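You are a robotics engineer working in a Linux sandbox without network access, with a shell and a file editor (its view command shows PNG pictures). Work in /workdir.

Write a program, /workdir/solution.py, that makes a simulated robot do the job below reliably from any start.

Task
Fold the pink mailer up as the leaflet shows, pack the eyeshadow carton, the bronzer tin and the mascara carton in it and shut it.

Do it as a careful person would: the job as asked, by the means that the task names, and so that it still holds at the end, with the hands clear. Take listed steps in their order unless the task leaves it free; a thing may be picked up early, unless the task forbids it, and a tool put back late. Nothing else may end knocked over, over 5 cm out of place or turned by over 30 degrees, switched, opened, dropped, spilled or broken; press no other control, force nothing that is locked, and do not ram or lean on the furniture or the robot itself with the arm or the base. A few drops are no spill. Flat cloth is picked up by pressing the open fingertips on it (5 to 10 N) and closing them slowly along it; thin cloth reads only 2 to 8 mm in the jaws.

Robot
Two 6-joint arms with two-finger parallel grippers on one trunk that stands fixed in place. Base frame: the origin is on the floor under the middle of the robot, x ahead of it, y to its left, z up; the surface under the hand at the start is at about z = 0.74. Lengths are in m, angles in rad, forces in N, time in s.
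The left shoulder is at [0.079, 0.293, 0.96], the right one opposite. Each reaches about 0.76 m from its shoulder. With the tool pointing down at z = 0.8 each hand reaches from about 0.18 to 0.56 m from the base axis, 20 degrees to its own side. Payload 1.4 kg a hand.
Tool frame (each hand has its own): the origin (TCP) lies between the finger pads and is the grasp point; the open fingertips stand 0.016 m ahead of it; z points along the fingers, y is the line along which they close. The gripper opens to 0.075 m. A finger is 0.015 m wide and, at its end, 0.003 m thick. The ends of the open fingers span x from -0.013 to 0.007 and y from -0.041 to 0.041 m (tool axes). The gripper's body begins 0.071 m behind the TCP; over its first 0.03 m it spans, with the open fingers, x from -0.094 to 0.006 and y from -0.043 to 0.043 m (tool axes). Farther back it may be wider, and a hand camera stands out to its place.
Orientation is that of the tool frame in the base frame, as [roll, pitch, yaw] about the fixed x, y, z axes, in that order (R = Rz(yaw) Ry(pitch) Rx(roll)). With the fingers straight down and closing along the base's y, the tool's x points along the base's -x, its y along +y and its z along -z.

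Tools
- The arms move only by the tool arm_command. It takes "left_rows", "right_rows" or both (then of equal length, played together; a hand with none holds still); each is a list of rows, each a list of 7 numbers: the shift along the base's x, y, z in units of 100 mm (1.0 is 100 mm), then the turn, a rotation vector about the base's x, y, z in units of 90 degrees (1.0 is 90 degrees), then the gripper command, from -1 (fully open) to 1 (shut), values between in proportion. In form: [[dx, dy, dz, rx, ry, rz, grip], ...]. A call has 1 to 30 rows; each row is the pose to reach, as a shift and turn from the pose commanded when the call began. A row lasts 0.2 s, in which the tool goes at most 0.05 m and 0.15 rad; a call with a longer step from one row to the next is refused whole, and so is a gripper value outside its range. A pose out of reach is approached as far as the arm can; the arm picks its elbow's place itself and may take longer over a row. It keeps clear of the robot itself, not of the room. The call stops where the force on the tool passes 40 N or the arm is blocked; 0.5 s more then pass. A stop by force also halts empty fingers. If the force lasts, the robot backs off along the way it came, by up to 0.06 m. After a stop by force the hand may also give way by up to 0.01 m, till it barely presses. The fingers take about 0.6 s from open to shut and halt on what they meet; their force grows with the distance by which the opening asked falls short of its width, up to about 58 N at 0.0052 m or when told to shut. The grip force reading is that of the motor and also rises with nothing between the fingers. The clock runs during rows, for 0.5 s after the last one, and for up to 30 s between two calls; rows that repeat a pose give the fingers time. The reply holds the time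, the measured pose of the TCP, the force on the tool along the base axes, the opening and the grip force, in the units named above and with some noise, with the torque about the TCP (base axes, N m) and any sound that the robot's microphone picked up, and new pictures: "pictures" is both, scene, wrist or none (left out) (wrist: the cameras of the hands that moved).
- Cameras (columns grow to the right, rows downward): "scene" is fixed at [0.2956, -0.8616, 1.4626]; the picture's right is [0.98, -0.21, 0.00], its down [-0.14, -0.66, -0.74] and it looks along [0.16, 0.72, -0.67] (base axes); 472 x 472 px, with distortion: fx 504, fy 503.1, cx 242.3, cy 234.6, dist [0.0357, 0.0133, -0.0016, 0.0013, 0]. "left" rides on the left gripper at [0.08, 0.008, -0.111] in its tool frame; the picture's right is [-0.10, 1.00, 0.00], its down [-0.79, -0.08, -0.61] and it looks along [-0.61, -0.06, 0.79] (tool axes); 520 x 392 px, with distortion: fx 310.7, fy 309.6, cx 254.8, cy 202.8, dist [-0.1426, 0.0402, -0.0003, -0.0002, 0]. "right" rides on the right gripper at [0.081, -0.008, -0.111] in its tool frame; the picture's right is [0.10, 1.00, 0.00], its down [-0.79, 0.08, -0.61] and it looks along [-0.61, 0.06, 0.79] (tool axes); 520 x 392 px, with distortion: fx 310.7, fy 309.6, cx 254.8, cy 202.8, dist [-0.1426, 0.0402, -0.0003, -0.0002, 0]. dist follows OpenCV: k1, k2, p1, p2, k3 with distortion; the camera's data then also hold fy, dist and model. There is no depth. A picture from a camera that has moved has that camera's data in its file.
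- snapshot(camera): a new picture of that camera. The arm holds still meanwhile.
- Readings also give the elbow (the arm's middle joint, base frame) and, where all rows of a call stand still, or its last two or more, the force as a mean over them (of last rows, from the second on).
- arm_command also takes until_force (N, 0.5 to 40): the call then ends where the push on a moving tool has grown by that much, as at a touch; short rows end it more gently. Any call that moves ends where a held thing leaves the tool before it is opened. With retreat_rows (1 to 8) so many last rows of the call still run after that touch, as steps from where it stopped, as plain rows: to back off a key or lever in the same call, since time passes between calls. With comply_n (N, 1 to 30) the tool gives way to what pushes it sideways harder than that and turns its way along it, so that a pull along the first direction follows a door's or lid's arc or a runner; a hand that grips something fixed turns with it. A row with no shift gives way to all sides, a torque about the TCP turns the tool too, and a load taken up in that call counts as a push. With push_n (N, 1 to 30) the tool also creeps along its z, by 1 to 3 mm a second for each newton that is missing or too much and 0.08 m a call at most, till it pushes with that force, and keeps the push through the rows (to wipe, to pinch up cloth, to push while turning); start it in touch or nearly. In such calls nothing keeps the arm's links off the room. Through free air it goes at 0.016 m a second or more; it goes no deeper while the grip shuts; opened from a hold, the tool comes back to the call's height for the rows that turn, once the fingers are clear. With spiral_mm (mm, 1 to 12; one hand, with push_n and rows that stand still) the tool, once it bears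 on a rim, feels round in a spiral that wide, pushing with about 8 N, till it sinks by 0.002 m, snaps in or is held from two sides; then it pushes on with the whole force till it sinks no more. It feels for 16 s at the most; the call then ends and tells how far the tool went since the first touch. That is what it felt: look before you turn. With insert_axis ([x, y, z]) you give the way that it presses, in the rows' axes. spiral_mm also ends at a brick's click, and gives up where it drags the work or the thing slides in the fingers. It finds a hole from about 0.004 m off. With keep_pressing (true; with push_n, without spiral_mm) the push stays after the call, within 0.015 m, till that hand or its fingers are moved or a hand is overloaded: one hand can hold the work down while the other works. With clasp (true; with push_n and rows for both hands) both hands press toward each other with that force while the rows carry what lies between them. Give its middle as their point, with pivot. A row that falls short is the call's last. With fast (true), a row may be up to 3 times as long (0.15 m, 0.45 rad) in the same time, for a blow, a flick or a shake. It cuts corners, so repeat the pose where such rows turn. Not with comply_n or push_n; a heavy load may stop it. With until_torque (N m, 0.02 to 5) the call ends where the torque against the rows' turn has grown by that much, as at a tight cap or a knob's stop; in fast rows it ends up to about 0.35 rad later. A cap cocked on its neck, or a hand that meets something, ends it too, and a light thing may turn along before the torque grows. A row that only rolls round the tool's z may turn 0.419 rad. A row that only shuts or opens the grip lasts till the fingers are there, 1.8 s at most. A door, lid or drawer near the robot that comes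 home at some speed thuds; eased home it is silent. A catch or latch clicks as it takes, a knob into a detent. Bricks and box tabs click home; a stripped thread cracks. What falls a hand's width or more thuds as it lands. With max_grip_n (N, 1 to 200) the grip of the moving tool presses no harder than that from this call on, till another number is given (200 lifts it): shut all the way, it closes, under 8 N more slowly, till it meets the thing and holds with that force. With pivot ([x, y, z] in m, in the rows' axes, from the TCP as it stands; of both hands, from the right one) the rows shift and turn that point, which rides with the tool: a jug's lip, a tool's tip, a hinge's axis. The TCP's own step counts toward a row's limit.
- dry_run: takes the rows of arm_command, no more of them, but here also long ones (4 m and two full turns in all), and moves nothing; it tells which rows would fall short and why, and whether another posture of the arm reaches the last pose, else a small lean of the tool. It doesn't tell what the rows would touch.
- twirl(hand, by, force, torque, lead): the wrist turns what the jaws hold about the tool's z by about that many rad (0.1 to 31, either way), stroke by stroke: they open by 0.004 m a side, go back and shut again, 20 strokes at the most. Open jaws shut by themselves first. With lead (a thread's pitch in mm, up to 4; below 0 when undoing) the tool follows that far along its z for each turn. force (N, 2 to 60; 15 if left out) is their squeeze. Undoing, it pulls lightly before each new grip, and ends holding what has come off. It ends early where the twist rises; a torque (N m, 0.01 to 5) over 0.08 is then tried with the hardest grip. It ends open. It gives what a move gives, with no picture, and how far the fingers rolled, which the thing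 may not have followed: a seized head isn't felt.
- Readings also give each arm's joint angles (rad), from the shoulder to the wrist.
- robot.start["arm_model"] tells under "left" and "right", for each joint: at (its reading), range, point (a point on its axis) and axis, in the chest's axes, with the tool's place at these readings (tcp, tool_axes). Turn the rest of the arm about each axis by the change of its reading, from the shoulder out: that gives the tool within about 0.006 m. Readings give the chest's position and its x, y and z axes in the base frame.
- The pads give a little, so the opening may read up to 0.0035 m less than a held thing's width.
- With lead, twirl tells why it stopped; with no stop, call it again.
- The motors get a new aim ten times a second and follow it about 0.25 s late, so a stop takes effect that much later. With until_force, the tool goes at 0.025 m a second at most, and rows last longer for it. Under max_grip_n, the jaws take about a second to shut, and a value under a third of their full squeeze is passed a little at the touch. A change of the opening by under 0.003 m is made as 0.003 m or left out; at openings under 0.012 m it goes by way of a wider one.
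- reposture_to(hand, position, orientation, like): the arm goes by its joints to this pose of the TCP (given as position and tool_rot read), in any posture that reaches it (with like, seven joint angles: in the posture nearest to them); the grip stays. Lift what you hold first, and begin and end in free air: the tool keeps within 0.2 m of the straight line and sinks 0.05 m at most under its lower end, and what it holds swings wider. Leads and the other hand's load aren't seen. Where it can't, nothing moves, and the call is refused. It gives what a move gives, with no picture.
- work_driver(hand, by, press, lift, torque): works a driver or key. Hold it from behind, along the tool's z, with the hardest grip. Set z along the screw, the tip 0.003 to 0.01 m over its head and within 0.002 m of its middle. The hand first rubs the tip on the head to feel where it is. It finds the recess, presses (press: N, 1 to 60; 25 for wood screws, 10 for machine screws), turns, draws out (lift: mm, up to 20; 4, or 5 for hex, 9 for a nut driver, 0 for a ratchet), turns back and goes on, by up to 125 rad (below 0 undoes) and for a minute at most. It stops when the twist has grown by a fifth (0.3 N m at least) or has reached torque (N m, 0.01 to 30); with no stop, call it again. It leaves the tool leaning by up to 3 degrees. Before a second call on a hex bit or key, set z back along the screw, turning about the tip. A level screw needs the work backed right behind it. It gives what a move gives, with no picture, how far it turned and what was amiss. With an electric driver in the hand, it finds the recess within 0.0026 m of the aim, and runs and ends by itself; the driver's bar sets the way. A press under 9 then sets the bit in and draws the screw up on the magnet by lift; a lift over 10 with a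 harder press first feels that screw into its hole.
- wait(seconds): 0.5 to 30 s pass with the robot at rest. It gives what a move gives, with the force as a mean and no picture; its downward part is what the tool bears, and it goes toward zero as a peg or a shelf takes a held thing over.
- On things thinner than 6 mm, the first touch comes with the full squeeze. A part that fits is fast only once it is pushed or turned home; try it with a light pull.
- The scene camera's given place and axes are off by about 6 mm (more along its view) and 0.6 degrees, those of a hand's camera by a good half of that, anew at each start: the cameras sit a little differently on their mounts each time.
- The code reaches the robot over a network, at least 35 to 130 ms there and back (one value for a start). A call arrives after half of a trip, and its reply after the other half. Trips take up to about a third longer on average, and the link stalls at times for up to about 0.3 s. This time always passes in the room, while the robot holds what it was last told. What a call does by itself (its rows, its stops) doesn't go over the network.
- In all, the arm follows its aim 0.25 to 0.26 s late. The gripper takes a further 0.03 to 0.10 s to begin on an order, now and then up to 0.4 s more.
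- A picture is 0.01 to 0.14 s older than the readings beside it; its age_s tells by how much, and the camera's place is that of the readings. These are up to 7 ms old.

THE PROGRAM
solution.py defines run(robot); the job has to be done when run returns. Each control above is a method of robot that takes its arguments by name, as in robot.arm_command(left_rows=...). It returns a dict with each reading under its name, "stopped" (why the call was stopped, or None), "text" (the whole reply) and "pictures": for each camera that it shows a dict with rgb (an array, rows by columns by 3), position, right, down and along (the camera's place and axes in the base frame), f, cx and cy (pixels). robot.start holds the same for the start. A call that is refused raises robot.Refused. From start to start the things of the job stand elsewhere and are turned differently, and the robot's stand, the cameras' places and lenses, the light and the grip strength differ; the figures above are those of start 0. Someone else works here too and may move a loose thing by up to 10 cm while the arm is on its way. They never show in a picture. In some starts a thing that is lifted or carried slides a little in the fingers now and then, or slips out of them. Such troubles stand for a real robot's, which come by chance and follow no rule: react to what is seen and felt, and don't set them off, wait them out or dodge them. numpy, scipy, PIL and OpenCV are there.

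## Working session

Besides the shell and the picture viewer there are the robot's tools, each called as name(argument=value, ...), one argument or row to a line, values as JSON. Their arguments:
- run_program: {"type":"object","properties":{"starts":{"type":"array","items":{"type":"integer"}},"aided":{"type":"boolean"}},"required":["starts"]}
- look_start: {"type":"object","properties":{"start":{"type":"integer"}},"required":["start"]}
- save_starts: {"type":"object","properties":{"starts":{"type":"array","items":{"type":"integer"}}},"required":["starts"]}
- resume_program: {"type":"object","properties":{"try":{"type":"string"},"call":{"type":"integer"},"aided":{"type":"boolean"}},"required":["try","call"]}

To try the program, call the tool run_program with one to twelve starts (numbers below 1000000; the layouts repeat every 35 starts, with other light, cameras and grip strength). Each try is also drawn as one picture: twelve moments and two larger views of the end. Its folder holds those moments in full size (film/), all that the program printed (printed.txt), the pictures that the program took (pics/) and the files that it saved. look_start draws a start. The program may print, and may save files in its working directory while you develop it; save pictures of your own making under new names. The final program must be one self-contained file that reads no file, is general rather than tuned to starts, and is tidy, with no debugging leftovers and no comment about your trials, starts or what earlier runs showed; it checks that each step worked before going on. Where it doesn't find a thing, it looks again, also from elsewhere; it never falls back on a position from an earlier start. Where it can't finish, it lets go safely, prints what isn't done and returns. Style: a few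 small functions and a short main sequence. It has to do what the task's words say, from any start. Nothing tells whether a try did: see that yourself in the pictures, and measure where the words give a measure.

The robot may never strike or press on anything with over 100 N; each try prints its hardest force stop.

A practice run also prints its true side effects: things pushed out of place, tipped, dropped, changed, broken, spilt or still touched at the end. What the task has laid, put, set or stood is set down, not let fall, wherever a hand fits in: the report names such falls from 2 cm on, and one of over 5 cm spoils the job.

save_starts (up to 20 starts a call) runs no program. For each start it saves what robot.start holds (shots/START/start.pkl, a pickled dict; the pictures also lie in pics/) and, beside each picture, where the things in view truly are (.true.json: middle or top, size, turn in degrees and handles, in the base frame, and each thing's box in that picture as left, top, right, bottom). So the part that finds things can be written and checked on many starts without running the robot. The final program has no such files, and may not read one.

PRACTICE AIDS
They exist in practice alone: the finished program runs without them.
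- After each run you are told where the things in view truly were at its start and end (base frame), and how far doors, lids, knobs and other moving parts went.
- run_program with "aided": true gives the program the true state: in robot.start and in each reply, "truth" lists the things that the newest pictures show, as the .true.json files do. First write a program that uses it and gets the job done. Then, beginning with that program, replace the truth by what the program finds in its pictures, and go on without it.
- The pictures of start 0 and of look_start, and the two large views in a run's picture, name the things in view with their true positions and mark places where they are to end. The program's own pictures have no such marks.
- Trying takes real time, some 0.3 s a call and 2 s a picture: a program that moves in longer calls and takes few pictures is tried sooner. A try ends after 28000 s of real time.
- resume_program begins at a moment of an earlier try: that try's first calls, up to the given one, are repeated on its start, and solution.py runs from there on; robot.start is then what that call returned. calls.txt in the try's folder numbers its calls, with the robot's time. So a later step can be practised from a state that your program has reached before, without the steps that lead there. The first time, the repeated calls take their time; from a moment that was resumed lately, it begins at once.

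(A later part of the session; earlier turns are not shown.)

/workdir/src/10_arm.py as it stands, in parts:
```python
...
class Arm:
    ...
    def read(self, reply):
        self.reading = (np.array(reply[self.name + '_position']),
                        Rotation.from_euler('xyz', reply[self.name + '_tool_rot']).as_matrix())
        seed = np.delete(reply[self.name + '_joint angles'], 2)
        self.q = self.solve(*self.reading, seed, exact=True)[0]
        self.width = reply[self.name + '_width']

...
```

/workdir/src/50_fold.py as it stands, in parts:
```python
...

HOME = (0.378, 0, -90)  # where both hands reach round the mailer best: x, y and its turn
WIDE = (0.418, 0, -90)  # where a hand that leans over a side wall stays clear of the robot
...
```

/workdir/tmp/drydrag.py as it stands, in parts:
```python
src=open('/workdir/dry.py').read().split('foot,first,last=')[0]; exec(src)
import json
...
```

```bash
cd /workdir; cat src/30_vision.py src/32_track.py
```

```text
# ------------------------------------------------------------------------------ seeing

class View:
    """A picture with its camera's place C and axes R."""

    def __init__(self, picture):
        self.rgb, self.C = picture['rgb'], np.array(picture['position'], float)
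        self.R = turn(turn_of(np.array([picture['right'], picture['down'], picture['along']]).T))
        self.pivot = self.C
        self.f = np.array([picture['f'], picture.get('fy', picture['f'])])
        self.middle = np.array([picture['cx'], picture['cy']], float)
        self.dist = np.array(picture.get('dist', np.zeros(5)), float)
        image = cv2.GaussianBlur(self.rgb.astype(np.float32), (0, 0), 0.7) + 4
        self.light = image.mean(2)
        self.red, self.yellow = np.log(image[..., 0] / image[..., 1]), np.log(image[..., 1] / image[..., 2])
        self.dark = 62
        pink = np.log(image) @ np.float32([0.45, -1, 0.55])
        self.wood = (self.light > self.dark) & (np.abs(pink + 0.06) < 0.1) & (self.red + self.yellow > 0.2)
        self.pink = pink - self.of_table(pink)
        self.card = (self.pink > 0.15) & (self.pink < 0.55) & (self.light > self.dark)
        self.K = np.array([[self.f[0], 0, self.middle[0]], [0, self.f[1], self.middle[1]], [0, 0, 1]])

    def of_table(self, image):
        """The value that the image has on the bare table."""
        return np.median(image[self.wood]) if self.wood.any() else image.min()

    def project(self, points):
        X = (np.atleast_2d(points) - self.C) @ self.R
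        xy = X[:, :2] / np.maximum(X[:, 2:], 1e-3)
        x, y = xy.T
        r2 = np.minimum(x * x + y * y, 1.8)
        k1, k2, p1, p2, k3 = self.dist
        bent = xy * (1 + k1 * r2 + k2 * r2 ** 2 + k3 * r2 ** 3)[:, None]
        bent += np.c_[2 * p1 * x * y + p2 * (r2 + 2 * x * x), p1 * (r2 + 2 * y * y) + 2 * p2 * x * y]
        return np.where(((r2 == 1.8) | (X[:, 2] < 0.02))[:, None], -1e4, bent * self.f + self.middle)

    def on_plane(self, pixels, z):
        xy = cv2.undistortPointsIter(np.asarray(pixels, float).reshape(-1, 1, 2), self.K, self.dist, None, None, (3, 30, 1e-9))[:, 0]
        rays = np.c_[xy, np.ones(len(xy))] @ self.R.T
        return self.C + rays * (z - self.C[2]) / rays[:, 2:]

    def shows(self, pixels, margin=2):
        return ((pixels > margin) & (pixels < np.array(self.light.shape[::-1]) - 1 - margin)).all(-1)


def sample(image, pixels):
    x, y = np.moveaxis(pixels.astype(np.float32), -1, 0)
    return cv2.remap(image, x, y, cv2.INTER_LINEAR, borderMode=cv2.BORDER_REPLICATE)


def first_card(frames, eye, points):
    """How far along the ray from the eye through each point (which is at 1) the first card lies."""
    R, t = frames
    start = np.einsum('kji,kj->ki', R, eye - t)[:, None] * 1000
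    way = np.einsum('kji,nj->kni', R, points - eye) * 1000
    far = -start[..., 2] / np.where(np.abs(way[..., 2]) < 1e-9, 1e-9, way[..., 2])
    u, v = np.moveaxis(np.clip(np.round(start[..., :2] + far[..., None] * way[..., :2] + (260, 140)), 0, (519, 459)).astype(int), -1, 0)
    return np.where(MASKS[np.arange(len(R))[:, None], v, u] & (far > 0), far, np.inf).min(0)


def edges_in(view, mailer):
    """The mailer's edges that the view should show: panel, point, pixel, way outward, kind, and if card lies behind."""
    frames = R, t = mailer.frames()
    panel, kind = EDGES[:, 0].astype(int), EDGES[:, 5]
    point = np.einsum('nij,nj->ni', R[panel, :, :2], EDGES[:, 1:3] / 1000) + t[panel]
    out, normal = np.einsum('nij,nj->ni', R[panel, :, :2], EDGES[:, 3:5]), R[panel, :, 2]
    distance = np.linalg.norm(view.C - point, axis=1)[:, None]
    eye, along = (view.C - point) / distance, np.cross(normal, out)
    aside = np.cross(along, eye)
    aside *= (np.sign((aside * out).sum(1)) / np.linalg.norm(aside, axis=1))[:, None]
    into_parent = np.array([-R[NAMES.index(p.parent or 'floor')] @ p.out for p in PANELS.values()])[panel]
    face = (eye * normal).sum(1)
    seen = np.where(kind == CREASE, (into_parent * aside).sum(1) < -0.05, np.abs(face) > 0.12)
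    point = point + np.where((kind == CREASE)[:, None], aside, normal * np.sign(face)[:, None]) * CARD / 2000
    pixel = view.project(point)
    outward = (view.project(point + along * 1e-3) - pixel)[:, ::-1] * (1, -1)
    sense = np.sign((outward * (view.project(point + aside * 1e-3) - pixel)).sum(1))
    outward *= (sense / (np.linalg.norm(outward, axis=1) + 1e-9))[:, None]
    gap, near = np.maximum(1.5 * distance / view.f[0], 0.0018), 0.006 / distance[:, 0]
    inside, beyond = first_card(frames, view.C, point - aside * gap), first_card(frames, view.C, point + 2 * aside * gap)
    seen &= view.shows(pixel, 5) & (inside > 1 - near) & (beyond > np.where(kind == SLOT, 1 - near, 1 + near))
    edges = dict(panel=panel, point=point, pixel=pixel, outward=outward, kind=kind, card=np.isfinite(beyond) & (kind != SLOT))
    return {key: value[seen] for key, value in edges.items()}


def match_edges(view, mailer, reach):
    """Adds to each edge point how many pixels farther out the picture has it, and how surely."""
    edges = edges_in(view, mailer)
    if not len(edges['panel']):
        return dict(edges, offset=np.zeros(0), weight=np.zeros(0))
    steps = np.arange(-reach - 4, reach + 4.01, 0.5)
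    pixels = edges['pixel'][:, None] + steps[:, None] * edges['outward'][:, None]
    pink, light = sample(view.pink, pixels), sample(view.light, pixels)
    strength = np.maximum(pink[:, 6:-10] - pink[:, 10:-6], 0) / 0.12
    shading = np.abs(np.log(light[:, 6:-10] / light[:, 10:-6])) / 0.25
    strength = np.maximum(strength, shading * edges['card'][:, None])
    hand = (light[:, 16:] < view.dark) & (edges['kind'] != SLOT)[:, None]
    strength *= (pink[:, 4:-12] > 0.14) & (pink[:, 4:-12] < 0.55) & ~hand & view.shows(pixels[:, 8:-8])
    steps, i = steps[8:-8], np.arange(len(strength))
    best = np.clip((np.minimum(strength, 2) * (1 - 0.4 * np.abs(steps) / reach)).argmax(1), 1, len(steps) - 2)
    for _ in range(3):
        best = np.clip(best + np.sign(strength[i, best + 1] - strength[i, best - 1]).astype(int)
                       * (np.maximum(strength[i, best + 1], strength[i, best - 1]) > strength[i, best]), 1, len(steps) - 2)
    a, b, c = strength[i, best - 1], strength[i, best], strength[i, best + 1]
    offset = steps[best] + 0.5 * np.clip(0.5 * (a - c) / np.minimum(a - 2 * b + c, -1e-6), -1, 1)
    return dict(edges, offset=offset, weight=np.clip((b - 0.3) / 0.4, 0, 1) * (a > 0) * (c > 0))


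def edge_slopes(view, mailer, edges):
    """How the edge points move outward in the picture with the mailer's pose and folds, and with the camera's pose."""
    point, (R, t) = edges['point'], mailer.frames()
    grad = np.stack([((view.project(point + e * 1e-4) - edges['pixel']) * edges['outward']).sum(1) / 1e-4 for e in np.eye(3)], 1)
    axes = np.einsum('kij,kj->ki', R, [p.axis for p in PANELS.values()])
    hinges = np.einsum('kij,kj->ki', R, [p.hinge / 1000 for p in PANELS.values()]) + t
    folds = (np.cross(point[:, None] - hinges, grad[:, None]) * axes).sum(2) * MOVED_BY[edges['panel']]
    return np.c_[grad, np.cross(point - mailer.centre, grad), folds], -np.c_[grad, np.cross(point - view.pivot, grad)]


def fit(mailer, views, slide=(1e-6, 1e-6), folds=None, camera=(0.001, 0.004), reaches=(16, 10, 6, 4, 3, 3)):
    """Moves the mailer, its folds and the cameras, each about as far as given, till the edges lie on the pictures'.

    Returns the matched edges and the covariance of what was moved."""
    n = 6 + len(NAMES)
    size = np.r_[slide[0], slide[0], 1e-6, 1e-6, 1e-6, slide[1], [np.radians((folds or {}).get(name, 1e-4)) for name in NAMES],
                 np.tile(np.repeat(camera, 3), len(views))]
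    gone = np.zeros(len(size))
    for reach in reaches:
        matches, blocks = [match_edges(view, mailer, reach) for view in views], []
        for i, (view, edges) in enumerate(zip(views, matches)):
            blocks.append(np.zeros((len(edges['panel']), len(size))))
            blocks[i][:, :n], blocks[i][:, n + 6 * i:n + 6 * i + 6] = edge_slopes(view, mailer, edges)
        J = np.vstack(blocks) * size
        offset, weight = (np.concatenate([edges[key] for edges in matches]) for key in ('offset', 'weight'))
        step = np.zeros(len(size))
        for share in (1, 0.6, 0.35, 0.25):
            width = max(reach * share, 0.8)
            w = weight / (1 + ((offset - J @ step) / width) ** 2) ** 2 / max(1.5, width) ** 2
            H = J.T @ (J * w[:, None]) + np.eye(len(size))
            step = np.linalg.solve(H, J.T @ (w * offset) - gone)
        gone += step
        step *= size
        mailer.centre, mailer.R = mailer.centre + step[:3], turn(step[3:6]) @ mailer.R
        for name, change in zip(NAMES, np.degrees(step[6:n])):
            mailer.fold[name] += change
        for view, change in zip(views, step[n:].reshape(-1, 6)):
            spin = turn(change[3:])
            view.C, view.R = view.pivot + spin @ (view.C - view.pivot) + change[:3], spin @ view.R
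            view.pivot = view.pivot + change[:3]
    return matches, np.linalg.inv(H) * np.outer(size, size)


def agreeing(edges):
    return (edges['weight'] > 0.3) & (np.abs(edges['offset']) < 1.5)


def from_above(view, image, z=TABLE):
    """The image laid on a level plane, on the grid of GRID; zero where the view doesn't reach."""
    pixels = view.project(np.c_[GRID.reshape(-1, 2), np.full(GRID.size // 2, z)]).reshape(GRID.shape)
    return sample(image.astype(np.float32), pixels) * view.shows(pixels)


CELL = 0.004
GRID = np.stack(np.meshgrid(np.arange(-0.1, 0.95, CELL), np.arange(-0.7, 0.7, CELL)), -1)


def find_blank(views):
    """The flat blank's pose, to a centimetre or two, or None."""
    pink = sum(from_above(view, view.card) for view in views)
    half, best = 85, (0, None)
    for yaw in range(-180, 180, 3):
        shape = np.zeros((2 * half + 1, 2 * half + 1), np.float32)
        for panel in PANELS.values():
            cv2.fillPoly(shape, [np.round(panel.outline @ yawed(yaw)[:2, :2].T / 1000 / CELL + half).astype(np.int32)], 1)
        score = cv2.matchTemplate(pink, shape, cv2.TM_CCORR) / shape.sum()
        row, column = np.unravel_index(score.argmax(), score.shape)
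        if score.max() > best[0]:
            best = (score.max(), Mailer(*GRID[row + half, column + half], yaw))
    return best[1] if best[0] > 0.4 else None


def find_leaflet(views):
    """How far ahead the foot of the leaflet's stand is, which is white where the table is brown."""
    white = lit = 0
    for view in views:
        warmth, bright = view.red + view.yellow, view.light > 0.6 * view.of_table(view.light)
        white = white + from_above(view, bright & (warmth < view.of_table(warmth) - 0.13) & (view.pink < 0.14))
        lit = lit + from_above(view, bright)
    x, y = np.moveaxis(GRID, -1, 0)
    stand = cv2.morphologyEx(((white > 0.6 * lit) & (lit > 0.5) & (x > 0.55) & (np.abs(y + 0.05) < 0.17)).astype(np.uint8),
                             cv2.MORPH_OPEN, np.ones((3, 3), np.uint8))
    return x[stand > 0].min(initial=0.95)


def find_fingertip(view, guess):
    """The pixel of an open finger's end, which stands dark against what lies behind it, or None."""
    x0, y0 = int(guess[0]) - 30, int(guess[1]) - 30
    window = view.light[y0:y0 + 60, x0:x0 + 60]
    low, high = np.percentile(window, [4, 60])
    count, labels, stats, _ = cv2.connectedComponentsWithStats((window < (low + high) / 2).astype(np.uint8))
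    if count < 2 or high < 1.6 * low:
        return None
    finger = 1 + stats[1:, 4].argmax()
    top = stats[finger, 1]
    if not 4 <= top <= 50:
        return None
    left = max(int(np.mean(np.nonzero(labels[top] == finger))) - 10, 0)
    end = window[top - 3:top + 8, left:left + 21]
    behind = np.median(end[:2])
    cover = np.clip((behind - end) / max(behind - np.percentile(end, 5), 1), 0, 1)
    cover[cover < 0.15] = 0
    width, rows = cover.sum(1), np.arange(len(end))
    y = np.interp(3, np.maximum.accumulate(width), rows)
    x = np.interp(y + 1, rows, cover @ np.arange(end.shape[1]) / np.maximum(width, 1e-6))
    return np.array([x0 + left + x, y0 + top - 3 + y])


# ------------------------------------------------------------------------------ following the mailer

COARSE = np.array([[100.0, 0, 100], [0, 100, 76], [0, 0, 1]])  # a small camera without distortion


def votes_of(view):
    """A small picture that is 1 on card, -1 on other things and 0 where a hand or a shadow hides what is there."""
    votes = (2 * view.card - 1).astype(np.float32) * (view.light > view.dark)
    where = cv2.initUndistortRectifyMap(view.K, view.dist, None, COARSE, (200, 152), cv2.CV_32FC1)
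    return cv2.remap(cv2.blur(votes, (3, 3)), *where, cv2.INTER_LINEAR)


def unexplained(mailer, views, votes):
    """How many pixels of the small pictures speak against the mailer's silhouette."""
    corners, wrong = mailer.surface(CORNERS), 0
    for view, vote in zip(views, votes):
        seen = (corners - view.C) @ view.R @ COARSE.T
        pixels = np.round(16 * seen[:, :2] / np.maximum(seen[:, 2:], 0.03)).astype(np.int32)
        shape = np.zeros(vote.shape, np.uint8)
        for outline in np.split(pixels, np.flatnonzero(np.diff(CORNERS[:, 0])) + 1):
            cv2.fillPoly(shape, [outline], 1, shift=4)
        wrong += np.maximum(vote, 0).sum() - vote[shape > 0].sum()
    return wrong


def slid_to_fit(mailer, cost):
    """The mailer, slid and turned on the table till the cost is least."""
    pose, least = np.r_[mailer.centre[:2], mailer.yaw], cost(mailer)
    for size in (24, 10, 4, 2):
        for _ in range(12):
            steps = size * np.array([(x, y, t) for x in (-1, 0, 1) for y in (-1, 0, 1) for t in (-1, 0, 1)]) * (0.001, 0.001, 0.35)
            costs = [cost(mailer.laid(*(pose + step))) for step in steps]
            if min(costs) >= least - 3:
                break
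            pose, least = pose + steps[np.argmin(costs)], min(costs)
    return mailer.laid(*pose)


def edge_support(mailer, views, crease='floor'):
    """How well the pictures bear out the edges that this crease moves."""
    support = 0
    for view in views:
        edges = match_edges(view, mailer, 4)
        moved = MOVED_BY[edges['panel'], NAMES.index(crease)]
        support += ((edges['weight'] * np.exp(-(edges['offset'] / 2) ** 2) - 0.2) * moved).sum()
    return support


def track(mailer, views, creases=()):
    """Brings the mailer into line with the views. The creases named are sought over their whole range."""
    votes = [votes_of(view) for view in views]

    def cost(trial):
        return unexplained(trial, views, votes)

    def sought(trial, edges):
        for name in creases:
            trials = [trial.folded({name: angle}) for angle in np.arange(-40, 125, 4)]
            if name == 'back' and 'floor' in trial.loose:
                trials = [each.folded({'floor': 0}) for each in trials] + [trial.folded({name: tip, 'floor': tip}) for tip in range(4, 60, 4)]
            trial = min(trials, key=lambda each: cost(each) - (edges and edges * edge_support(each, views, 'floor' if 'floor' in trial.loose else name)))
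        return trial

    def refined(trial):
        lenses = [copy.copy(view) for view in views]
        fit(trial, lenses, (0.01, 0.05), {name: 6 if name in creases else 3 for name in trial.loose}, reaches=(10, 7, 5, 3, 3))
        return trial, lenses

    mailer.loose.update(creases)
    starts = [sought(mailer, 0)] + [mailer.folded({'back': tip, 'floor': tip}) for tip in (0, 15, 30) if 'floor' in mailer.loose]
    rough = slid_to_fit(sought(min((slid_to_fit(start, cost) for start in starts), key=cost), 0), cost)
    found = [refined(sought(refined(trial)[0], 3)) for trial in (rough, copy.deepcopy(mailer))]
    best = max(found, key=lambda each: edge_support(*each) - cost(each[0]) / 12)[0]
    mailer.centre, mailer.R, mailer.fold = best.centre, best.R, best.fold
```

```bash
cd /workdir; cat src/35_travel.py src/40_calib.py dev.py dry.py; cat sv.py; cat off.py; cat tmp/ed.py
```

```text
# ------------------------------------------------------------------------------ ways through free air

# balls that cover a finger and the rest of the hand: x, y, z from the fingertips and the radius, in mm
FINGER = np.array([(0, 1, -4, 6), (-5, 3, -17, 11), (-13, 5, -33, 17), (-10, 8, -56, 18), (-35, 8, -58, 19),
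                   (-14, 10, -80, 22), (-42, 10, -80, 22), (-70, 10, -82, 22)]) / 1000
PALM = np.array([(x, y, -102, 26) for x in (-14, -45, -76) for y in (-26, 26)]
                + [(-45, 0, -140, 36), (-45, 0, -185, 36), (35, 0, -135, 22), (82, 0, -132, 36)]) / 1000
PLATFORM = (0.14, 0.915)  # the front and the top of what the arms stand on


def hand_balls(p, R, opening, load=0):
    """The middles and radii of balls that cover a hand and what it holds."""
    finger = FINGER + (0, opening / 2, 0, 0)
    hand = np.vstack([finger, finger * (1, -1, 1, 1), PALM, (0, 0, -0.01, load)])
    return p + hand[:, :3] @ R.T, hand[:, 3]


def balls(arm, q, opening):
    """The same for the hand and the forearm at these joint angles."""
    p, R, joints, _ = arm.true_chain(q, arm.error)
    at, radii = hand_balls(p, R, arm.width if arm.load else opening, arm.load)
    links = np.vstack([np.linspace(joints[2], joints[3], 7), joints[4]])
    return np.vstack([at, links]), np.r_[radii, np.full(len(links), 0.04)]


def off_fixtures(rig, at):
    """How far points are from the platform and from the heap of cloth, which clings to a hand."""
    x, _, z = at.T
    return np.minimum(np.hypot(np.maximum(x - PLATFORM[0], 0), np.maximum(z - PLATFORM[1], 0)) - 0.005,
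                      np.hypot(rig.cloth.query(at[:, :2])[0], np.maximum(z - TABLE - 0.1, 0)) - 0.015)


def room_for(rig, arm, mailer):
    """A function that tells how far each of the arm's balls is from the nearest thing, at given joint angles."""
    other = rig.other(arm)
    there, sizes = balls(other, other.aim, other.opening)
    card = cKDTree(mailer.surface())

    def room(q):
        at, radii = balls(arm, q, arm.opening)
        x, _, z = at.T
        gaps = [card.query(at)[0], (np.linalg.norm(at[:, None] - there, axis=2) - sizes).min(1) - 0.005,
                off_fixtures(rig, at), z - TABLE - 0.02, np.maximum(0.7 - x, z - 1.1)]
        return np.min(gaps, axis=0) - radii

    return room


def free_way(arm, end, room, margin=0.025):
    """Joint angles to pass on the way to `end`, so that the arm stays well off everything."""
    start, random = arm.aim, np.random.default_rng(0)
    at_start, at_end = room(start), room(end)

    def cost(via):
        knots = [start, *via, end]
        way = np.vstack([np.linspace(a, b, 2 + int(np.abs((b - a) * (2, 2, 2, 1, 1, 0.6)).max() / 0.14)) for a, b in zip(knots, knots[1:])])
        gone = np.r_[0, np.cumsum(np.linalg.norm(np.diff(way, axis=0), axis=1))][:, None]
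        needed = np.minimum(np.minimum(at_start + 0.02 * gone, at_end + 0.02 * (gone[-1] - gone)) - 0.002, margin)
        lack = np.maximum(needed - [room(q) for q in way], 0)
        return lack.max() + lack.max(1).mean(), gone[-1, 0]

    via = np.linspace(start, end, 4)[1:3]
    lack, length = cost(via)
    for attempt in range(600):
        if lack < 0.002 + attempt * 2e-5:
            return [*via, end]
        nudge = random.normal(size=(random.integers(1, 3), 6)) * random.choice([0.08, 0.2, 0.45]) * (random.random(6) < 0.6)
        trial = np.clip(via + nudge, arm.range[:, 0] + 0.05, arm.range[:, 1] - 0.05)
        new = cost(trial)
        if new[0] + 0.002 * new[1] < lack + 0.002 * length:
            via, (lack, length) = trial, new
    raise Trouble(f'the {arm.name} arm finds no free way')


def travel(rig, arm, mailer, goal, **options):
    """Takes the hand to the goal by the arm's joints, round the mailer and the other arm."""
    goal = Goal(*goal)
    seeds = [arm.aim] + [np.r_[0.5 * arm.side, 0.6, 1.4, 0.8, 1.57, roll] for roll in (0, -1.5, 1.5)]
    end, miss = min((arm.solve(goal.p, goal.R, seed) for seed in seeds),
                    key=lambda found: found[1] + 1e-4 * np.abs(found[0] - arm.aim).sum())
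    if miss > 0.012:
        raise Trouble(f"a pose is out of the {arm.name} arm's reach")
    arm.opening = goal.opening
    way = free_way(arm, end, room_for(rig, arm, mailer))
    while rig.follow([{arm: (arm.aim_at(q, goal.push), goal.opening)} for q in way], **options) is not None:
        way = free_way(arm, end, room_for(rig, arm, mailer))


def mirrored(arm, place, azimuth, tilt, camera):
    """The goal of an open hand that is written for the right arm, in the base frame, for this arm."""
    return Goal(np.multiply(place, (1, arm.side, 1)), aimed(arm.side * azimuth, tilt, arm.side * camera), OPEN)


LOOKOUT = ((0.31, -0.235, 0.915), 60, 22, 212)


def park(rig, mailer, *arms):
    """Takes the hands to where they see the whole mailer and are out of each other's way."""
    for arm in arms or rig.arms:
        goal = mirrored(arm, *LOOKOUT)
        if np.linalg.norm(arm.pose()[0] - goal.p) > 0.01:
            travel(rig, arm, mailer, goal, rest=1)


def look(rig, mailer, creases=(), arms=()):
    """Finds out how the mailer lies now, and how it is folded."""
    park(rig, mailer, *arms)
    views = [rig.view(arm) for arm in arms or rig.arms]
    log_look(rig, mailer, views, creases)
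    track(mailer, views, creases)
    report(rig, mailer)


def withdraw(rig):
    """Takes the hands out of whatever they were doing, the one that holds the mailer down last."""
    for arm in sorted(rig.arms, key=lambda arm: -arm.push[2]):
        p, R = arm.pose()
        opening = min(OPEN, arm.width + 0.02) if arm.width > arm.opening + 0.001 else arm.opening
        for back in (0, 0.03, 0.06, 0.09):
            arm.aim, arm.push, arm.load = arm.q, np.zeros(3), 0
            with contextlib.suppress(Trouble):
                rig.move({arm: [Goal(p + back * (0.3 * UP - R[:, 2]), R, opening)]}, rest=1)


# ------------------------------------------------------------------------------ learning the arms' errors

FINGER_ENDS = np.array([[0.006, -0.04, 0.016], [0.006, 0.04, 0.016]]) - TIP
SURVEY = [LOOKOUT, ((0.38, -0.10, 0.96), 0, 0, 202), ((0.40, -0.12, 0.90), 90, 6, 253),
          ((0.40, -0.14, 0.85), 90, 39, 270), ((0.36, -0.16, 0.84), 79, 52, 176), ((0.36, 0.00, 0.87), 0, 0, 145),
          ((0.44, 0.02, 0.85), 22, 28, 177), ((0.48, -0.06, 0.87), 72, 18, 298), ((0.34, -0.06, 0.86), 90, 22, 288),
          ((0.46, -0.08, 0.84), 66, 51, 272), ((0.32, -0.18, 0.87), 0, 0, 231), LOOKOUT]


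def fingertip_pixels(arm, view, error):
    lens = copy.copy(view)
    lens.C, lens.R = arm.lens(error)
    return lens.project(FINGER_ENDS)


def sighting(arm, view, mailer):
    """The camera's pose as the flat blank shows it, or None where the blank's outline isn't found."""
    (edges,), spread = fit(mailer, [view], camera=(0.015, 0.06), reaches=(40, 30, 20, 12, 8, 5, 3, 3, 3))
    if agreeing(edges).sum() < max(50, 0.45 * len(edges['panel'])):
        return None
    spread = spread[-6:, -6:] + np.diag(np.repeat([0.0005, 0.002], 3) ** 2)
    tips = [find_fingertip(view, guess) for guess in fingertip_pixels(arm, view, arm.error)]
    return dict(arm=arm, view=view, place=mailer.local(view.pivot), axes=mailer.R.T @ view.R,
                weight=np.linalg.cholesky(np.linalg.inv(spread)).T, tips=tips)


def learn_errors(rig, mailer, sightings):
    """Finds the arms' errors and the blank's pose that best explain the sightings. Returns each one's misfit."""
    def unpack(x):
        return Mailer(x[0], x[1], np.degrees(x[2])), dict(zip(rig.arms, x[3:].reshape(2, -1)))

    def misfits(x):
        blank, errors = unpack(x)
        for s in sightings:
            C, R = s['arm'].camera(s['view'].joints, errors[s['arm']])
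            yield s['weight'] @ np.r_[blank.world(s['place']) - (C - 0.08 * R[:, 2]), turn_of(blank.R @ s['axes'] @ R.T)]

    def residuals(x):
        errors = unpack(x)[1]
        fingers = [(fingertip_pixels(arm, view, errors[arm])[k] - pixel) / 0.5 for arm, view, k, pixel in tips]
        return np.concatenate([*misfits(x), *fingers, *(error / Arm.ERROR_SIZE for error in errors.values())])

    tips = []
    for arm in rig.arms:
        for k in range(2):
            seen = [s for s in sightings if s['arm'] is arm and s['tips'][k] is not None]
            if seen:
                tips.append((arm, seen[0]['view'], k, np.median([s['tips'][k] for s in seen], 0)))
    x = np.r_[mailer.centre[:2], np.radians(mailer.yaw), rig.left.error, rig.right.error]
    x = least_squares(residuals, x, loss='soft_l1', f_scale=2, x_scale=0.01, ftol=1e-4, max_nfev=30).x
    blank, errors = unpack(x)
    mailer.centre, mailer.R = blank.centre, blank.R
    rig.left.error, rig.right.error = errors.values()
    return np.array([np.linalg.norm(m) for m in misfits(x)])


def survey(rig, mailer):
    """Looks at the flat blank from many sides and learns the arms' errors. Returns the sightings that agree."""
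    sightings = []
    for arm in rig.arms:
        for pose in SURVEY:
            with contextlib.suppress(Trouble):
                travel(rig, arm, mailer, mirrored(arm, *pose), rest=1)
            found = sighting(arm, rig.view(arm), mailer)
            sightings += [found] if found else []
            if found and sum(s['arm'] is arm for s in sightings) <= 4:
                learn_errors(rig, mailer, sightings)
    misfit = learn_errors(rig, mailer, sightings) if sightings else []
    tr(rig, f'misfit {np.round(misfit).astype(int)}')
    return [s for s, each in zip(sightings, misfit) if each < 7]


def calibrate(rig):
    """Finds the blank, and learns from views of it how each arm's readings err. Also returns how far off the leaflet is."""
    for _ in range(3):
        park(rig, Mailer(0.4, 0, -90))
        scene = View(rig.robot.snapshot(camera='scene')['pictures']['scene'])
        mailer = find_blank([rig.view(rig.left), rig.view(rig.right), scene, scene])
        sightings = survey(rig, mailer) if mailer else []
        if all(sum(s['arm'] is arm for s in sightings) >= 7 for arm in rig.arms):
            log_survey(rig, mailer, sightings)
            return mailer, find_leaflet([s['view'] for s in sightings])
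    raise Trouble('the flat mailer is not found')


# ---- development harness (not part of the final program)
import pickle, os, time
np.set_printoptions(suppress=True, linewidth=200)
class Counter:
    def __init__(s, robot, n=0):
        s.r, s.n, s.start, s.Refused, s.truth = robot, n, robot.start, robot.Refused, {}
        s.note(robot.start)
    def note(s, r):
        for t in (r.get('truth') or []) if isinstance(r, dict) else []:
            s.truth[t['name'].replace('pink mailer ', '')] = dict(t, n=s.n)
    def __getattr__(s, name):
        f = getattr(s.r, name)
        def call(**kw):
            s.n += 1
            r = f(**kw); s.note(r)
            return r
        return call
def pack_state(o):
    if isinstance(o, Arm): return ('Arm', o.name)
    return o
DEV = dict(frame=None)
def save(rig, mailer, tag, **extra):
    state = dict(n=rig.robot.n, arms={a.name: dict(vars(a)) for a in rig.arms}, mailer=dict(vars(mailer)), extra=extra, truth=rig.robot.truth, reply=dict(rig.reply, pictures={}), dev=DEV, cloth=rig.cloth.data)
    pickle.dump(state, open(f'{tag}.ckpt', 'wb')); print(f'[{tag} call {rig.robot.n} t={rig.reply["time"]:.0f}]')
def restore(state, robot=None):
    rig = Rig.__new__(Rig); rig.robot = robot
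    for n in ('left', 'right'):
        a = Arm.__new__(Arm); vars(a).update(state['arms'][n]); setattr(rig, n, a)
        a.load=getattr(a,'load',0)
    rig.arms = (rig.left, rig.right); rig.reply = state['reply']; rig.clicks = 0; rig.cloth = cKDTree(state.get('cloth', [(9., 9.)])); DEV.update(state.get('dev', {}))
    m = Mailer(0, 0, 0); vars(m).update(state['mailer'])
    return rig, m
def load(robot, path):
    state = pickle.load(open('/workdir/runs/' + path + '.ckpt', 'rb'))
    c = Counter(robot, state['n']); c.truth = {**state['truth'], **c.truth}
    rig, m = restore(state, c); rig.extra = state['extra']
    d = np.abs(np.array(robot.start['right_position']) - state['reply']['right_position']).max() if 'right_position' in robot.start else -1
    if d > 5e-4: print('RESUME MISMATCH', d)
    return rig, m
def short(n): return ''.join(w[0].upper() for w in n.split()) if ' ' in n else n
SHOWN = {}
LOGF = open('log.txt', 'w') if __name__ != 'solution' and 'Fake' not in globals() and not os.getcwd().startswith('/workdir/tmp') and os.getcwd() != '/workdir' else open(os.devnull, 'w')
def say(*a):
    print(*a, file=LOGF, flush=True)
def changes(rig):
    T = rig.robot.truth; m = T.get('pink mailer'); out = []
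    now = {'': (m['centre'][0] * 1000, m['centre'][1] * 1000, m['centre'][2] * 1000 - 741, m['yaw'], m['tilt'])} if m else {}
    now.update({short(n): (t['now'],) for n, t in sorted(T.items()) if 'now' in t})
    now.update({n[:4]: (*np.multiply(t['centre'], 1000) - (0, 0, 740), t['yaw'], t['tilt']) for n, t in T.items() if 'carton' in n or 'tin' in n})
        if np.abs(np.subtract(v, SHOWN.get(k, 0))).max() > 1.6: SHOWN[k] = v; out.append((k + '=' if k else '@') + ','.join(f'{x:.0f}' for x in v))
    return ' '.join(out)
def tr(rig, tag=''):
    say(f'{rig.robot.n}', tag, changes(rig))
    if tag.startswith('TROUBLE'): print(rig.robot.n, tag[:110])
def where(arm, m):
    p, a = m.local(arm.pose()[0]), m.local(arm.pose(arm.aim)[0])
    return f"{arm.name[0]}{p.round(0)} e{(p - a).round(0)}"
def slim(v): return dict(rgb=cv2.imencode('.png', v.rgb)[1], C=v.C.copy(), R=v.R.copy(), f=v.f, middle=v.middle, dist=v.dist, pivot=v.pivot.copy(), joints=getattr(v, 'joints', None))
def log_look(rig, m, views, creases):
    pickle.dump(dict(views=[slim(v) for v in views], mailer=copy.deepcopy(vars(m)), creases=list(creases), truth=copy.deepcopy(rig.robot.truth), n=rig.robot.n, frame=DEV['frame']), open(f'look{rig.robot.n:04d}.pkl', 'wb'))
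def log_sight(view, item, best):
    DEV['k'] = DEV.get('k', 0) + 1
    pickle.dump(dict(views=[slim(view)], item=item.name, best=best), open(f'sight{DEV["k"]:03d}.pkl', 'wb'))
def log_survey(rig, m, sightings):
    t = rig.robot.truth.get('pink mailer')
    if t: DEV['frame'] = (np.array(t['centre'][:2]) - m.centre[:2], t['yaw'] - m.yaw); say('frame', DEV['frame'])
    pickle.dump(dict(views=[slim(s['view']) for s in sightings], mailer=vars(m)), open('survey.pkl', 'wb'))
def errors_of(m, T, n, frame):
    t = T.get('pink mailer'); out = []
    if t and frame: out = ['err %.0f,%.0f,%.1f' % (*(m.centre[:2] + frame[0] - t['centre'][:2]) * 1000, wrapped(m.yaw - t['yaw']))]
    if t and abs(m.fold['floor'] - t['tilt']) > 3: out.append(f"tip:{m.fold['floor']:.0f}/{t['tilt']:.0f}")
    for name in NAMES[1:]:
        t = T.get(tname(name))
        if t and n - t['n'] < 3 and abs(m.fold[name] - t['now']) > 3.5: out.append(f"{short(tname(name))}:{m.fold[name]:.0f}/{t['now']:.0f}")
    return ' '.join(out)
def report(rig, m):
    tr(rig, '== %.0f,%.0f,%.0f ' % (*m.centre[:2] * 1000, m.yaw) + (errors_of(m, rig.robot.truth, rig.robot.n, DEV['frame']) if DEV['frame'] else ' '.join(f'{short(k)}={m.fold[k]:.0f}' for k in sorted(m.loose))) + ' |')
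def go(robot, resume=None, last=99):
    "the job from a checkpoint on, with a checkpoint after each step"
    if resume:
        rig, m = load(robot, resume); k, foot = rig.extra['k'], rig.extra['foot']
    else:
        rig = Rig(Counter(robot)); m, foot = calibrate(rig); k = 0; say('foot', foot); save(rig, m, 's0', k=0, foot=foot)
    items = cosmetics()
    for j, it in enumerate(items): it.packed = k > 6 + j
    for i, (name, step) in enumerate(steps(rig, m, items, foot)):
        if k <= i <= last:
            say('#', name)
            try: step()
            except Trouble as t: print('FAILED', name, t); say('FAILED', t); withdraw(rig); return
            save(rig, m, f's{i + 1}', k=i + 1, foot=foot)
    print('DONE')
class Fake:
    "an ideal robot, for checking code and reach offline"
    class Refused(Exception): pass
    def __init__(s, rig):
        s.rig, s.n, s.truth, s.t = rig, 0, __import__('collections').defaultdict(lambda: dict(now=0)), 0; s.cmd = {a.name: a.commanded for a in rig.arms}; s.w = {a.name: a.width for a in rig.arms}; s.trace = []
    def arm_command(s, **kw):
        s.n += 1; r = dict(s.rig.reply, stopped=None, text=''); n = 0
        for a in s.rig.arms:
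            rows = kw.get(a.name + '_rows')
            if rows:
                n = len(rows); X = np.vstack([np.zeros(7), rows]); st = np.linalg.norm(np.diff(X[:, :3], axis=0), axis=1).max() / 10
                an = max(np.linalg.norm(turn_of(turn(b[3:6] * np.pi / 2) @ turn(c[3:6] * np.pi / 2).T)) for b, c in zip(X, X[1:]))
                if st > .05 or an > .15: print('STEP', st, an)
                p, R = a.chain(a.aim)[:2]; r[a.name + '_position'] = p; r[a.name + '_tool_rot'] = Rotation.from_matrix(R).as_euler('xyz')
                r[a.name + '_joint angles'] = np.insert(a.aim, 2, 0); r[a.name + '_width'] = a.opening or getattr(s,'grip',0) or .0025
        s.t += n * .2 + .5; r['time'] = s.t
        return r
    def wait(s, seconds): return s.rig.reply
    def reposture_to(s, **k): return s.rig.reply
    def snapshot(s, camera): return pickle.load(open('/workdir/shots/0/start.pkl', 'rb'))
_way = Arm.way_to
def way_checked(self, goal, count):
    out = _way(self, goal, count); p, R = self.pose(self.aim); e = np.linalg.norm(p - goal.p); an = np.degrees(np.linalg.norm(turn_of(R @ goal.R.T)))
    if e > .004 or an > 1.5: (print if isinstance(DEV.get('fake'), int) else say)(f'IK {self.name} {e * 1000:.0f}mm {an:.0f}deg', goal.p.round(3), self.aim.round(2))
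    return out
Arm.way_to = way_checked
OFFSET = np.array([-0.0125, -0.0005, 0])
def tname(n): return {'front': 'front wall', 'back': 'back wall', 'flap': 'tuck flap'}.get(n, n.replace(' wing', ' lid wing'))
def force(a):
    p,R,P,A=a.chain(a.q); J=np.cross(A,p+R@TIP-P); W=1/(a.FRICTION*a.STIFFNESS)
    return np.linalg.lstsq(J*W[:,None],(a.sent-a.q)/a.FRICTION,rcond=None)[0]
def heard(rig): return str([t for t in rig.reply['text'].split('\n') if not re.match('(time|left|right|chest)', t)] + [k for k in rig.reply if not re.match('(time|left|right|chest|text|stopped|pictures|truth)', k)])
def tab(rig, arm):
    T=rig.robot.truth; a,b,c=[T.get(arm.name+' '+k,dict(now=0))['now'] for k in ('outer wall','wall top','inner wall')]
    return f"w{arm.width*1000:.1f} a{a:.1f} b{b:.1f} u{98.3+71.1*cos(a)+6.7*cos(a+b)+72*cos(a+b+c):.1f} z{71.1*sin(a)+6.7*sin(a+b)+72*sin(a+b+c):.1f} c{rig.clicks}"
# runs steps against the ideal robot, with clearance warnings: python3 dry.py foot first last
import sys,os
exec(open('/workdir/geom.py').read()); os.chdir('/workdir/tmp'); DEV['fake']=1
def tr(rig,s=''):
    if s.startswith('TROUBLE'): print(s); raise SystemExit
def track(*a): pass
def report(*a): pass
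def log_look(*a): pass
def log_sight(*a): pass
_behind=behind; FOLDS={}
def behind(m,folds,*a,**k):
    g=_behind(m,folds,*a,**k); FOLDS[tuple(g.p[:2].round(5))]=folds; return g
_move=Rig.move
def move(self,paths,*aa,**kw):
    import inspect; fr=inspect.stack()[1]; worst={}; N=copy.deepcopy(M)
    if fr.function=='push_along': fr=inspect.stack()[2]
    for k in range(max(map(len,paths.values()))):
        items=[]
        for a in self.arms:
            b=copy.copy(a); g=Goal(*paths[a][min(k,len(paths[a])-1)]) if a in paths else Goal(*a.pose(a.aim),a.opening,a.push); items.append((b,g,a.aim))
        for b,g,q in items:
            if b.name in [a.name for a in paths]: N.fold.update(FOLDS.get(tuple(g.p[:2].round(5)),{}))
        for key,v in clearances(N,items)[0].items(): worst[key]=min(worst.get(key,1e3),v)
    s=brief({k:v for k,v in worst.items() if ALL or any(w in k for w in ('plat','lim','hands','link','table'))},LIM)
    if s: print(f'{fr.function}:{fr.lineno}',s)
    return _move(self,paths,*aa,**kw)
_fw=free_way
def free_way(arm,end,room,**k):
    import inspect; t=time.time(); w=_fw(arm,end,room,**k); fr=inspect.stack()[2]; t=time.time()-t
    if t>1 or room(end).min()<0: print(f'travel {fr.function}:{fr.lineno} {t:.1f}s end room {room(end).min()*1000:.0f} ball {room(end).argmin()}')
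    return w
press_home=lambda *a: None
POS={'mascara carton':(.4,-.37,float(os.environ.get('YAW',0))),'eyeshadow carton':(.34,.40,float(os.environ.get('YAW',0))),'bronzer tin':(.6,.35,0)}
def sight(view,item): RIG.robot.grip=item.size[1]; return np.array(POS[item.name])
for k,v in zip(POS,os.environ.get('POS','').split()): POS[k]=[float(x) for x in v.split(',')]
def set_down(rig,arm,item,goal,f=set_down): f(rig,arm,item,goal); POS[item.name]=(*goal.p[:2],180); print('set',item.name,goal.p.round(3))
def is_packed(rig,arm,m,item,f=is_packed): f(rig,arm,m,item); rig.robot.grip=0; return True
Rig.move=move; LIM=int(os.environ.get("LIM",3)); ALL=int(os.environ.get("ALL",0))
foot,first,last=float(sys.argv[1]),int(sys.argv[2]),int(sys.argv[3])
RIG.robot=Fake(RIG); M=Mailer(*[float(x) for x in os.environ.get('AT','.38,0,-90').split(',')])
E=[n for n in NAMES if 'ear' in n]; S=[n for n in NAMES if 'wall' in n]
for k,f in ((2,dict(front=86)),(3,dict(back=88)),(4,dict.fromkeys(E,90)),(5,{'left outer wall':20,'right outer wall':20}),(6,dict.fromkeys(S,90)),(10,{'left wing':90,'right wing':90,'flap':56})):
    if first>=k: M.fold.update(f)
park(RIG,M)
for i,(name,step) in enumerate(steps(RIG,M,cosmetics(),foot)):
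    if first<=i<=last: print('#',name); step()
print('dry ok',RIG.robot.n,'calls',RIG.robot.t,'s')
# montage of logged views: python3 sv.py run glob [cols scale]
import sys; exec(open('/workdir/off.py').read())
fs=[f for g in sys.argv[2].split(',') for f in sorted(glob.glob(f'runs/{sys.argv[1]}/{g}.pkl'))]; ims=[]; labs=[]
for f in fs:
    vs,m,e=loadlook(f)
    if 'creases' in e: track(m,vs,e['creases']); print(f[-8:-4],'%.0f,%.0f,%.1f'%(*m.centre[:2]*1000,m.yaw),errors_of(m,e['truth'],e['n'],e['frame']),{short(k):round(m.fold[k]) for k in m.loose})
    for v in vs:
        ims.append(draw(m,v,1) if 'creases' in e else v.rgb[...,::-1]); labs.append(f.split('/')[-1][:-4]+' '+str(e.get('item',''))[:4]+(' %.1f'%(e['best'][0]*1000) if 'best' in e else ''))
mont(ims,'tmp/a.png',int(sys.argv[3]) if len(sys.argv)>3 else 3,float(sys.argv[4]) if len(sys.argv)>4 else .8,labs)
import glob
for _f in sorted(glob.glob('/workdir/src/[1-9]*.py'))+['/workdir/dev.py']: exec(compile(open(_f).read(),_f,'exec'))
from mont import mont
from geo import truth
def start(i): return pickle.load(open(f'/workdir/shots/{i}/start.pkl','rb'))
def draw(m,view,sc=2,reach=3):
    im=cv2.resize(view.rgb[...,::-1].copy(),None,fx=sc,fy=sc,interpolation=cv2.INTER_CUBIC); o=match_edges(view,m,reach)
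    for uv,g,c in zip(o['pixel'],agreeing(o),o['card']):
        cv2.circle(im,tuple(np.round(((uv+.5)*sc-.5)*16).astype(int)),int(8*sc),((0,255,0) if not c else (255,255,0)) if g else (0,0,255),-1,cv2.LINE_AA,4)
    return im
def unslim(d):
    v=View(dict(rgb=cv2.imdecode(d['rgb'],1),position=d['C'],right=d['R'][:,0],down=d['R'][:,1],along=d['R'][:,2],f=d['f'][0],fy=d['f'][1],cx=d['middle'][0],cy=d['middle'][1],dist=d['dist']))
    v.pivot,v.joints=d['pivot'],d['joints']; return v
def loadlook(path):
    e=pickle.load(open(path,'rb')); m=Mailer(0,0,0); vars(m).update(e.get('mailer',{})); return [unslim(d) for d in e['views']],m,e
def sub(path, *pairs):
    s=open(path).read()
    for a,b in pairs:
        assert a in s, (path,a[:60])
        s=s.replace(a,b)
    open(path,'w').write(s)
def cut(path,a,b,new):
    s=open(path).read(); i=s.index(a); j=s.index(b,i) if b else len(s); open(path,'w').write(s[:i]+new+s[j:])
```

```bash
cd /workdir; for x in .368 .378 .405 .418; do echo "== $x"; sed -i 's/^HOME = (0.378, 0, -90)/HOME = (0.378, 0, -90)/' src/50_fold.py; cat > tmp/dry2.py <<EOF
import sys,re
src=open('/workdir/dry.py').read().replace("DEV['fake']=1","DEV['fake']=1; HOME=($x,0,-90)")
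exec(src)
EOF
AT=$x,0,-90 LIM=12 python3 tmp/dry2.py .8 3 3 2>&1 | tail -30; done; tail -30 runs/066_start0/log.txt | cut -c1-260
```

```text
== .368
# the ears
travel fold_ear:24 0.0s end room -3 ball 25
fold_ear:25 r:plat=4
travel fold_ear:24 0.1s end room -5 ball 25
fold_ear:25 l:plat=2
dry ok 42 calls 127.99999999999999 s
== .378
# the ears
fold_ear:25 r:plat=9
fold_ear:25 l:plat=6
dry ok 42 calls 128.59999999999997 s
== .405
# the ears
set_upright:43 l:lim=-1015 l:table=-140
TROUBLE a pose is out of the left arm's reach
== .418
# the ears
TROUBLE a pose is out of the left arm's reach
249 TROUBLE left hand out of reach, approached as far as the arm can: row 3 (row 3: the arm would meet the robot's body; short by 0.017 m and 0.0 rad) 
259 == 373,0,-90 err 1,2,-0.8 | 
265 TROUBLE left hand out of reach, approached as far as the arm can: row 3 (row 3: the arm would meet the robot's body; short by 0.012 m and 0.0 rad) 
IK left 3mm 3deg [0.235 0.135 0.854] [ 0.92 -0.53  2.79  0.48  2.07  2.03]
276 == 373,1,-90 err 1,2,-0.8 | 
282 TROUBLE left hand out of reach, approached as far as the arm can: row 3 (row 3: the arm would meet the robot's body; short by 0.013 m and 0.0 rad) 
292 == 372,1,-90 err 1,2,-0.8 | 
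298 TROUBLE left hand out of reach, approached as far as the arm can: row 3 (row 3: the arm would meet the robot's body; short by 0.014 m and 0.0 rad) 
IK left 3mm 3deg [0.233 0.136 0.855] [ 0.92 -0.54  2.78  0.5   2.06  2.03]
309 == 373,1,-90 err 1,2,-0.7 | 
315 TROUBLE left hand out of reach, approached as far as the arm can: row 3 (row 3: the arm would meet the robot's body; short by 0.014 m and 0.0 rad) 
325 == 373,1,-90 err 1,3,-0.7 | 
331 TROUBLE left hand out of reach, approached as far as the arm can: row 3 (row 3: the arm would meet the robot's body; short by 0.014 m and 0.0 rad) 
IK left 3mm 3deg [0.234 0.136 0.855] [ 0.93 -0.53  2.78  0.49  2.07  2.03]
342 == 373,1,-90 err 1,2,-0.7 | 
348 TROUBLE left hand out of reach, approached as far as the arm can: row 3 (row 3: the arm would meet the robot's body; short by 0.015 m and 0.0 rad) 
358 == 373,1,-90 err 1,2,-0.9 | 
364 TROUBLE left hand out of reach, approached as far as the arm can: row 3 (row 3: the arm would meet the robot's body; short by 0.013 m and 0.0 rad) 
374 == 373,1,-90 err 1,2,-0.8 | 
380 TROUBLE left hand out of reach, approached as far as the arm can: row 3 (row 3: the arm would meet the robot's body; short by 0.014 m and 0.0 rad) 
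IK left 2mm 3deg [0.233 0.136 0.855] [ 0.93 -0.54  2.78  0.5   2.07  2.03]
391 == 374,-0,-89 err 0,1,-1.3 | @381,10,0,-88,0
397 TROUBLE left hand out of reach, approached as far as the arm can: row 3 (row 3: the arm would meet the robot's body; short by 0.012 m and 0.0 rad) 
407 == 375,-1,-89 err 1,2,-1.6 | 
413 TROUBLE left hand out of reach, approached as far as the arm can: row 3 (row 3: the arm would meet the robot's body; short by 0.013 m and 0.0 rad) 
IK left 1mm 2deg [0.249 0.132 0.82 ] [ 0.88 -0.31  2.84  0.22  2.06  2.03]
423 == 376,-1,-89 err 1,2,-1.7 | 
429 TROUBLE left hand out of reach, approached as far as the arm can: row 3 (row 3: the arm would meet the robot's body; short by 0.011 m and 0.0 rad) 
439 == 376,-1,-89 err 1,2,-1.6 | 
FAILED left hand out of reach, approached as far as the arm can: row 3 (row 3: the arm would meet the robot's body; short by 0.011 m and 0.0 rad)
```

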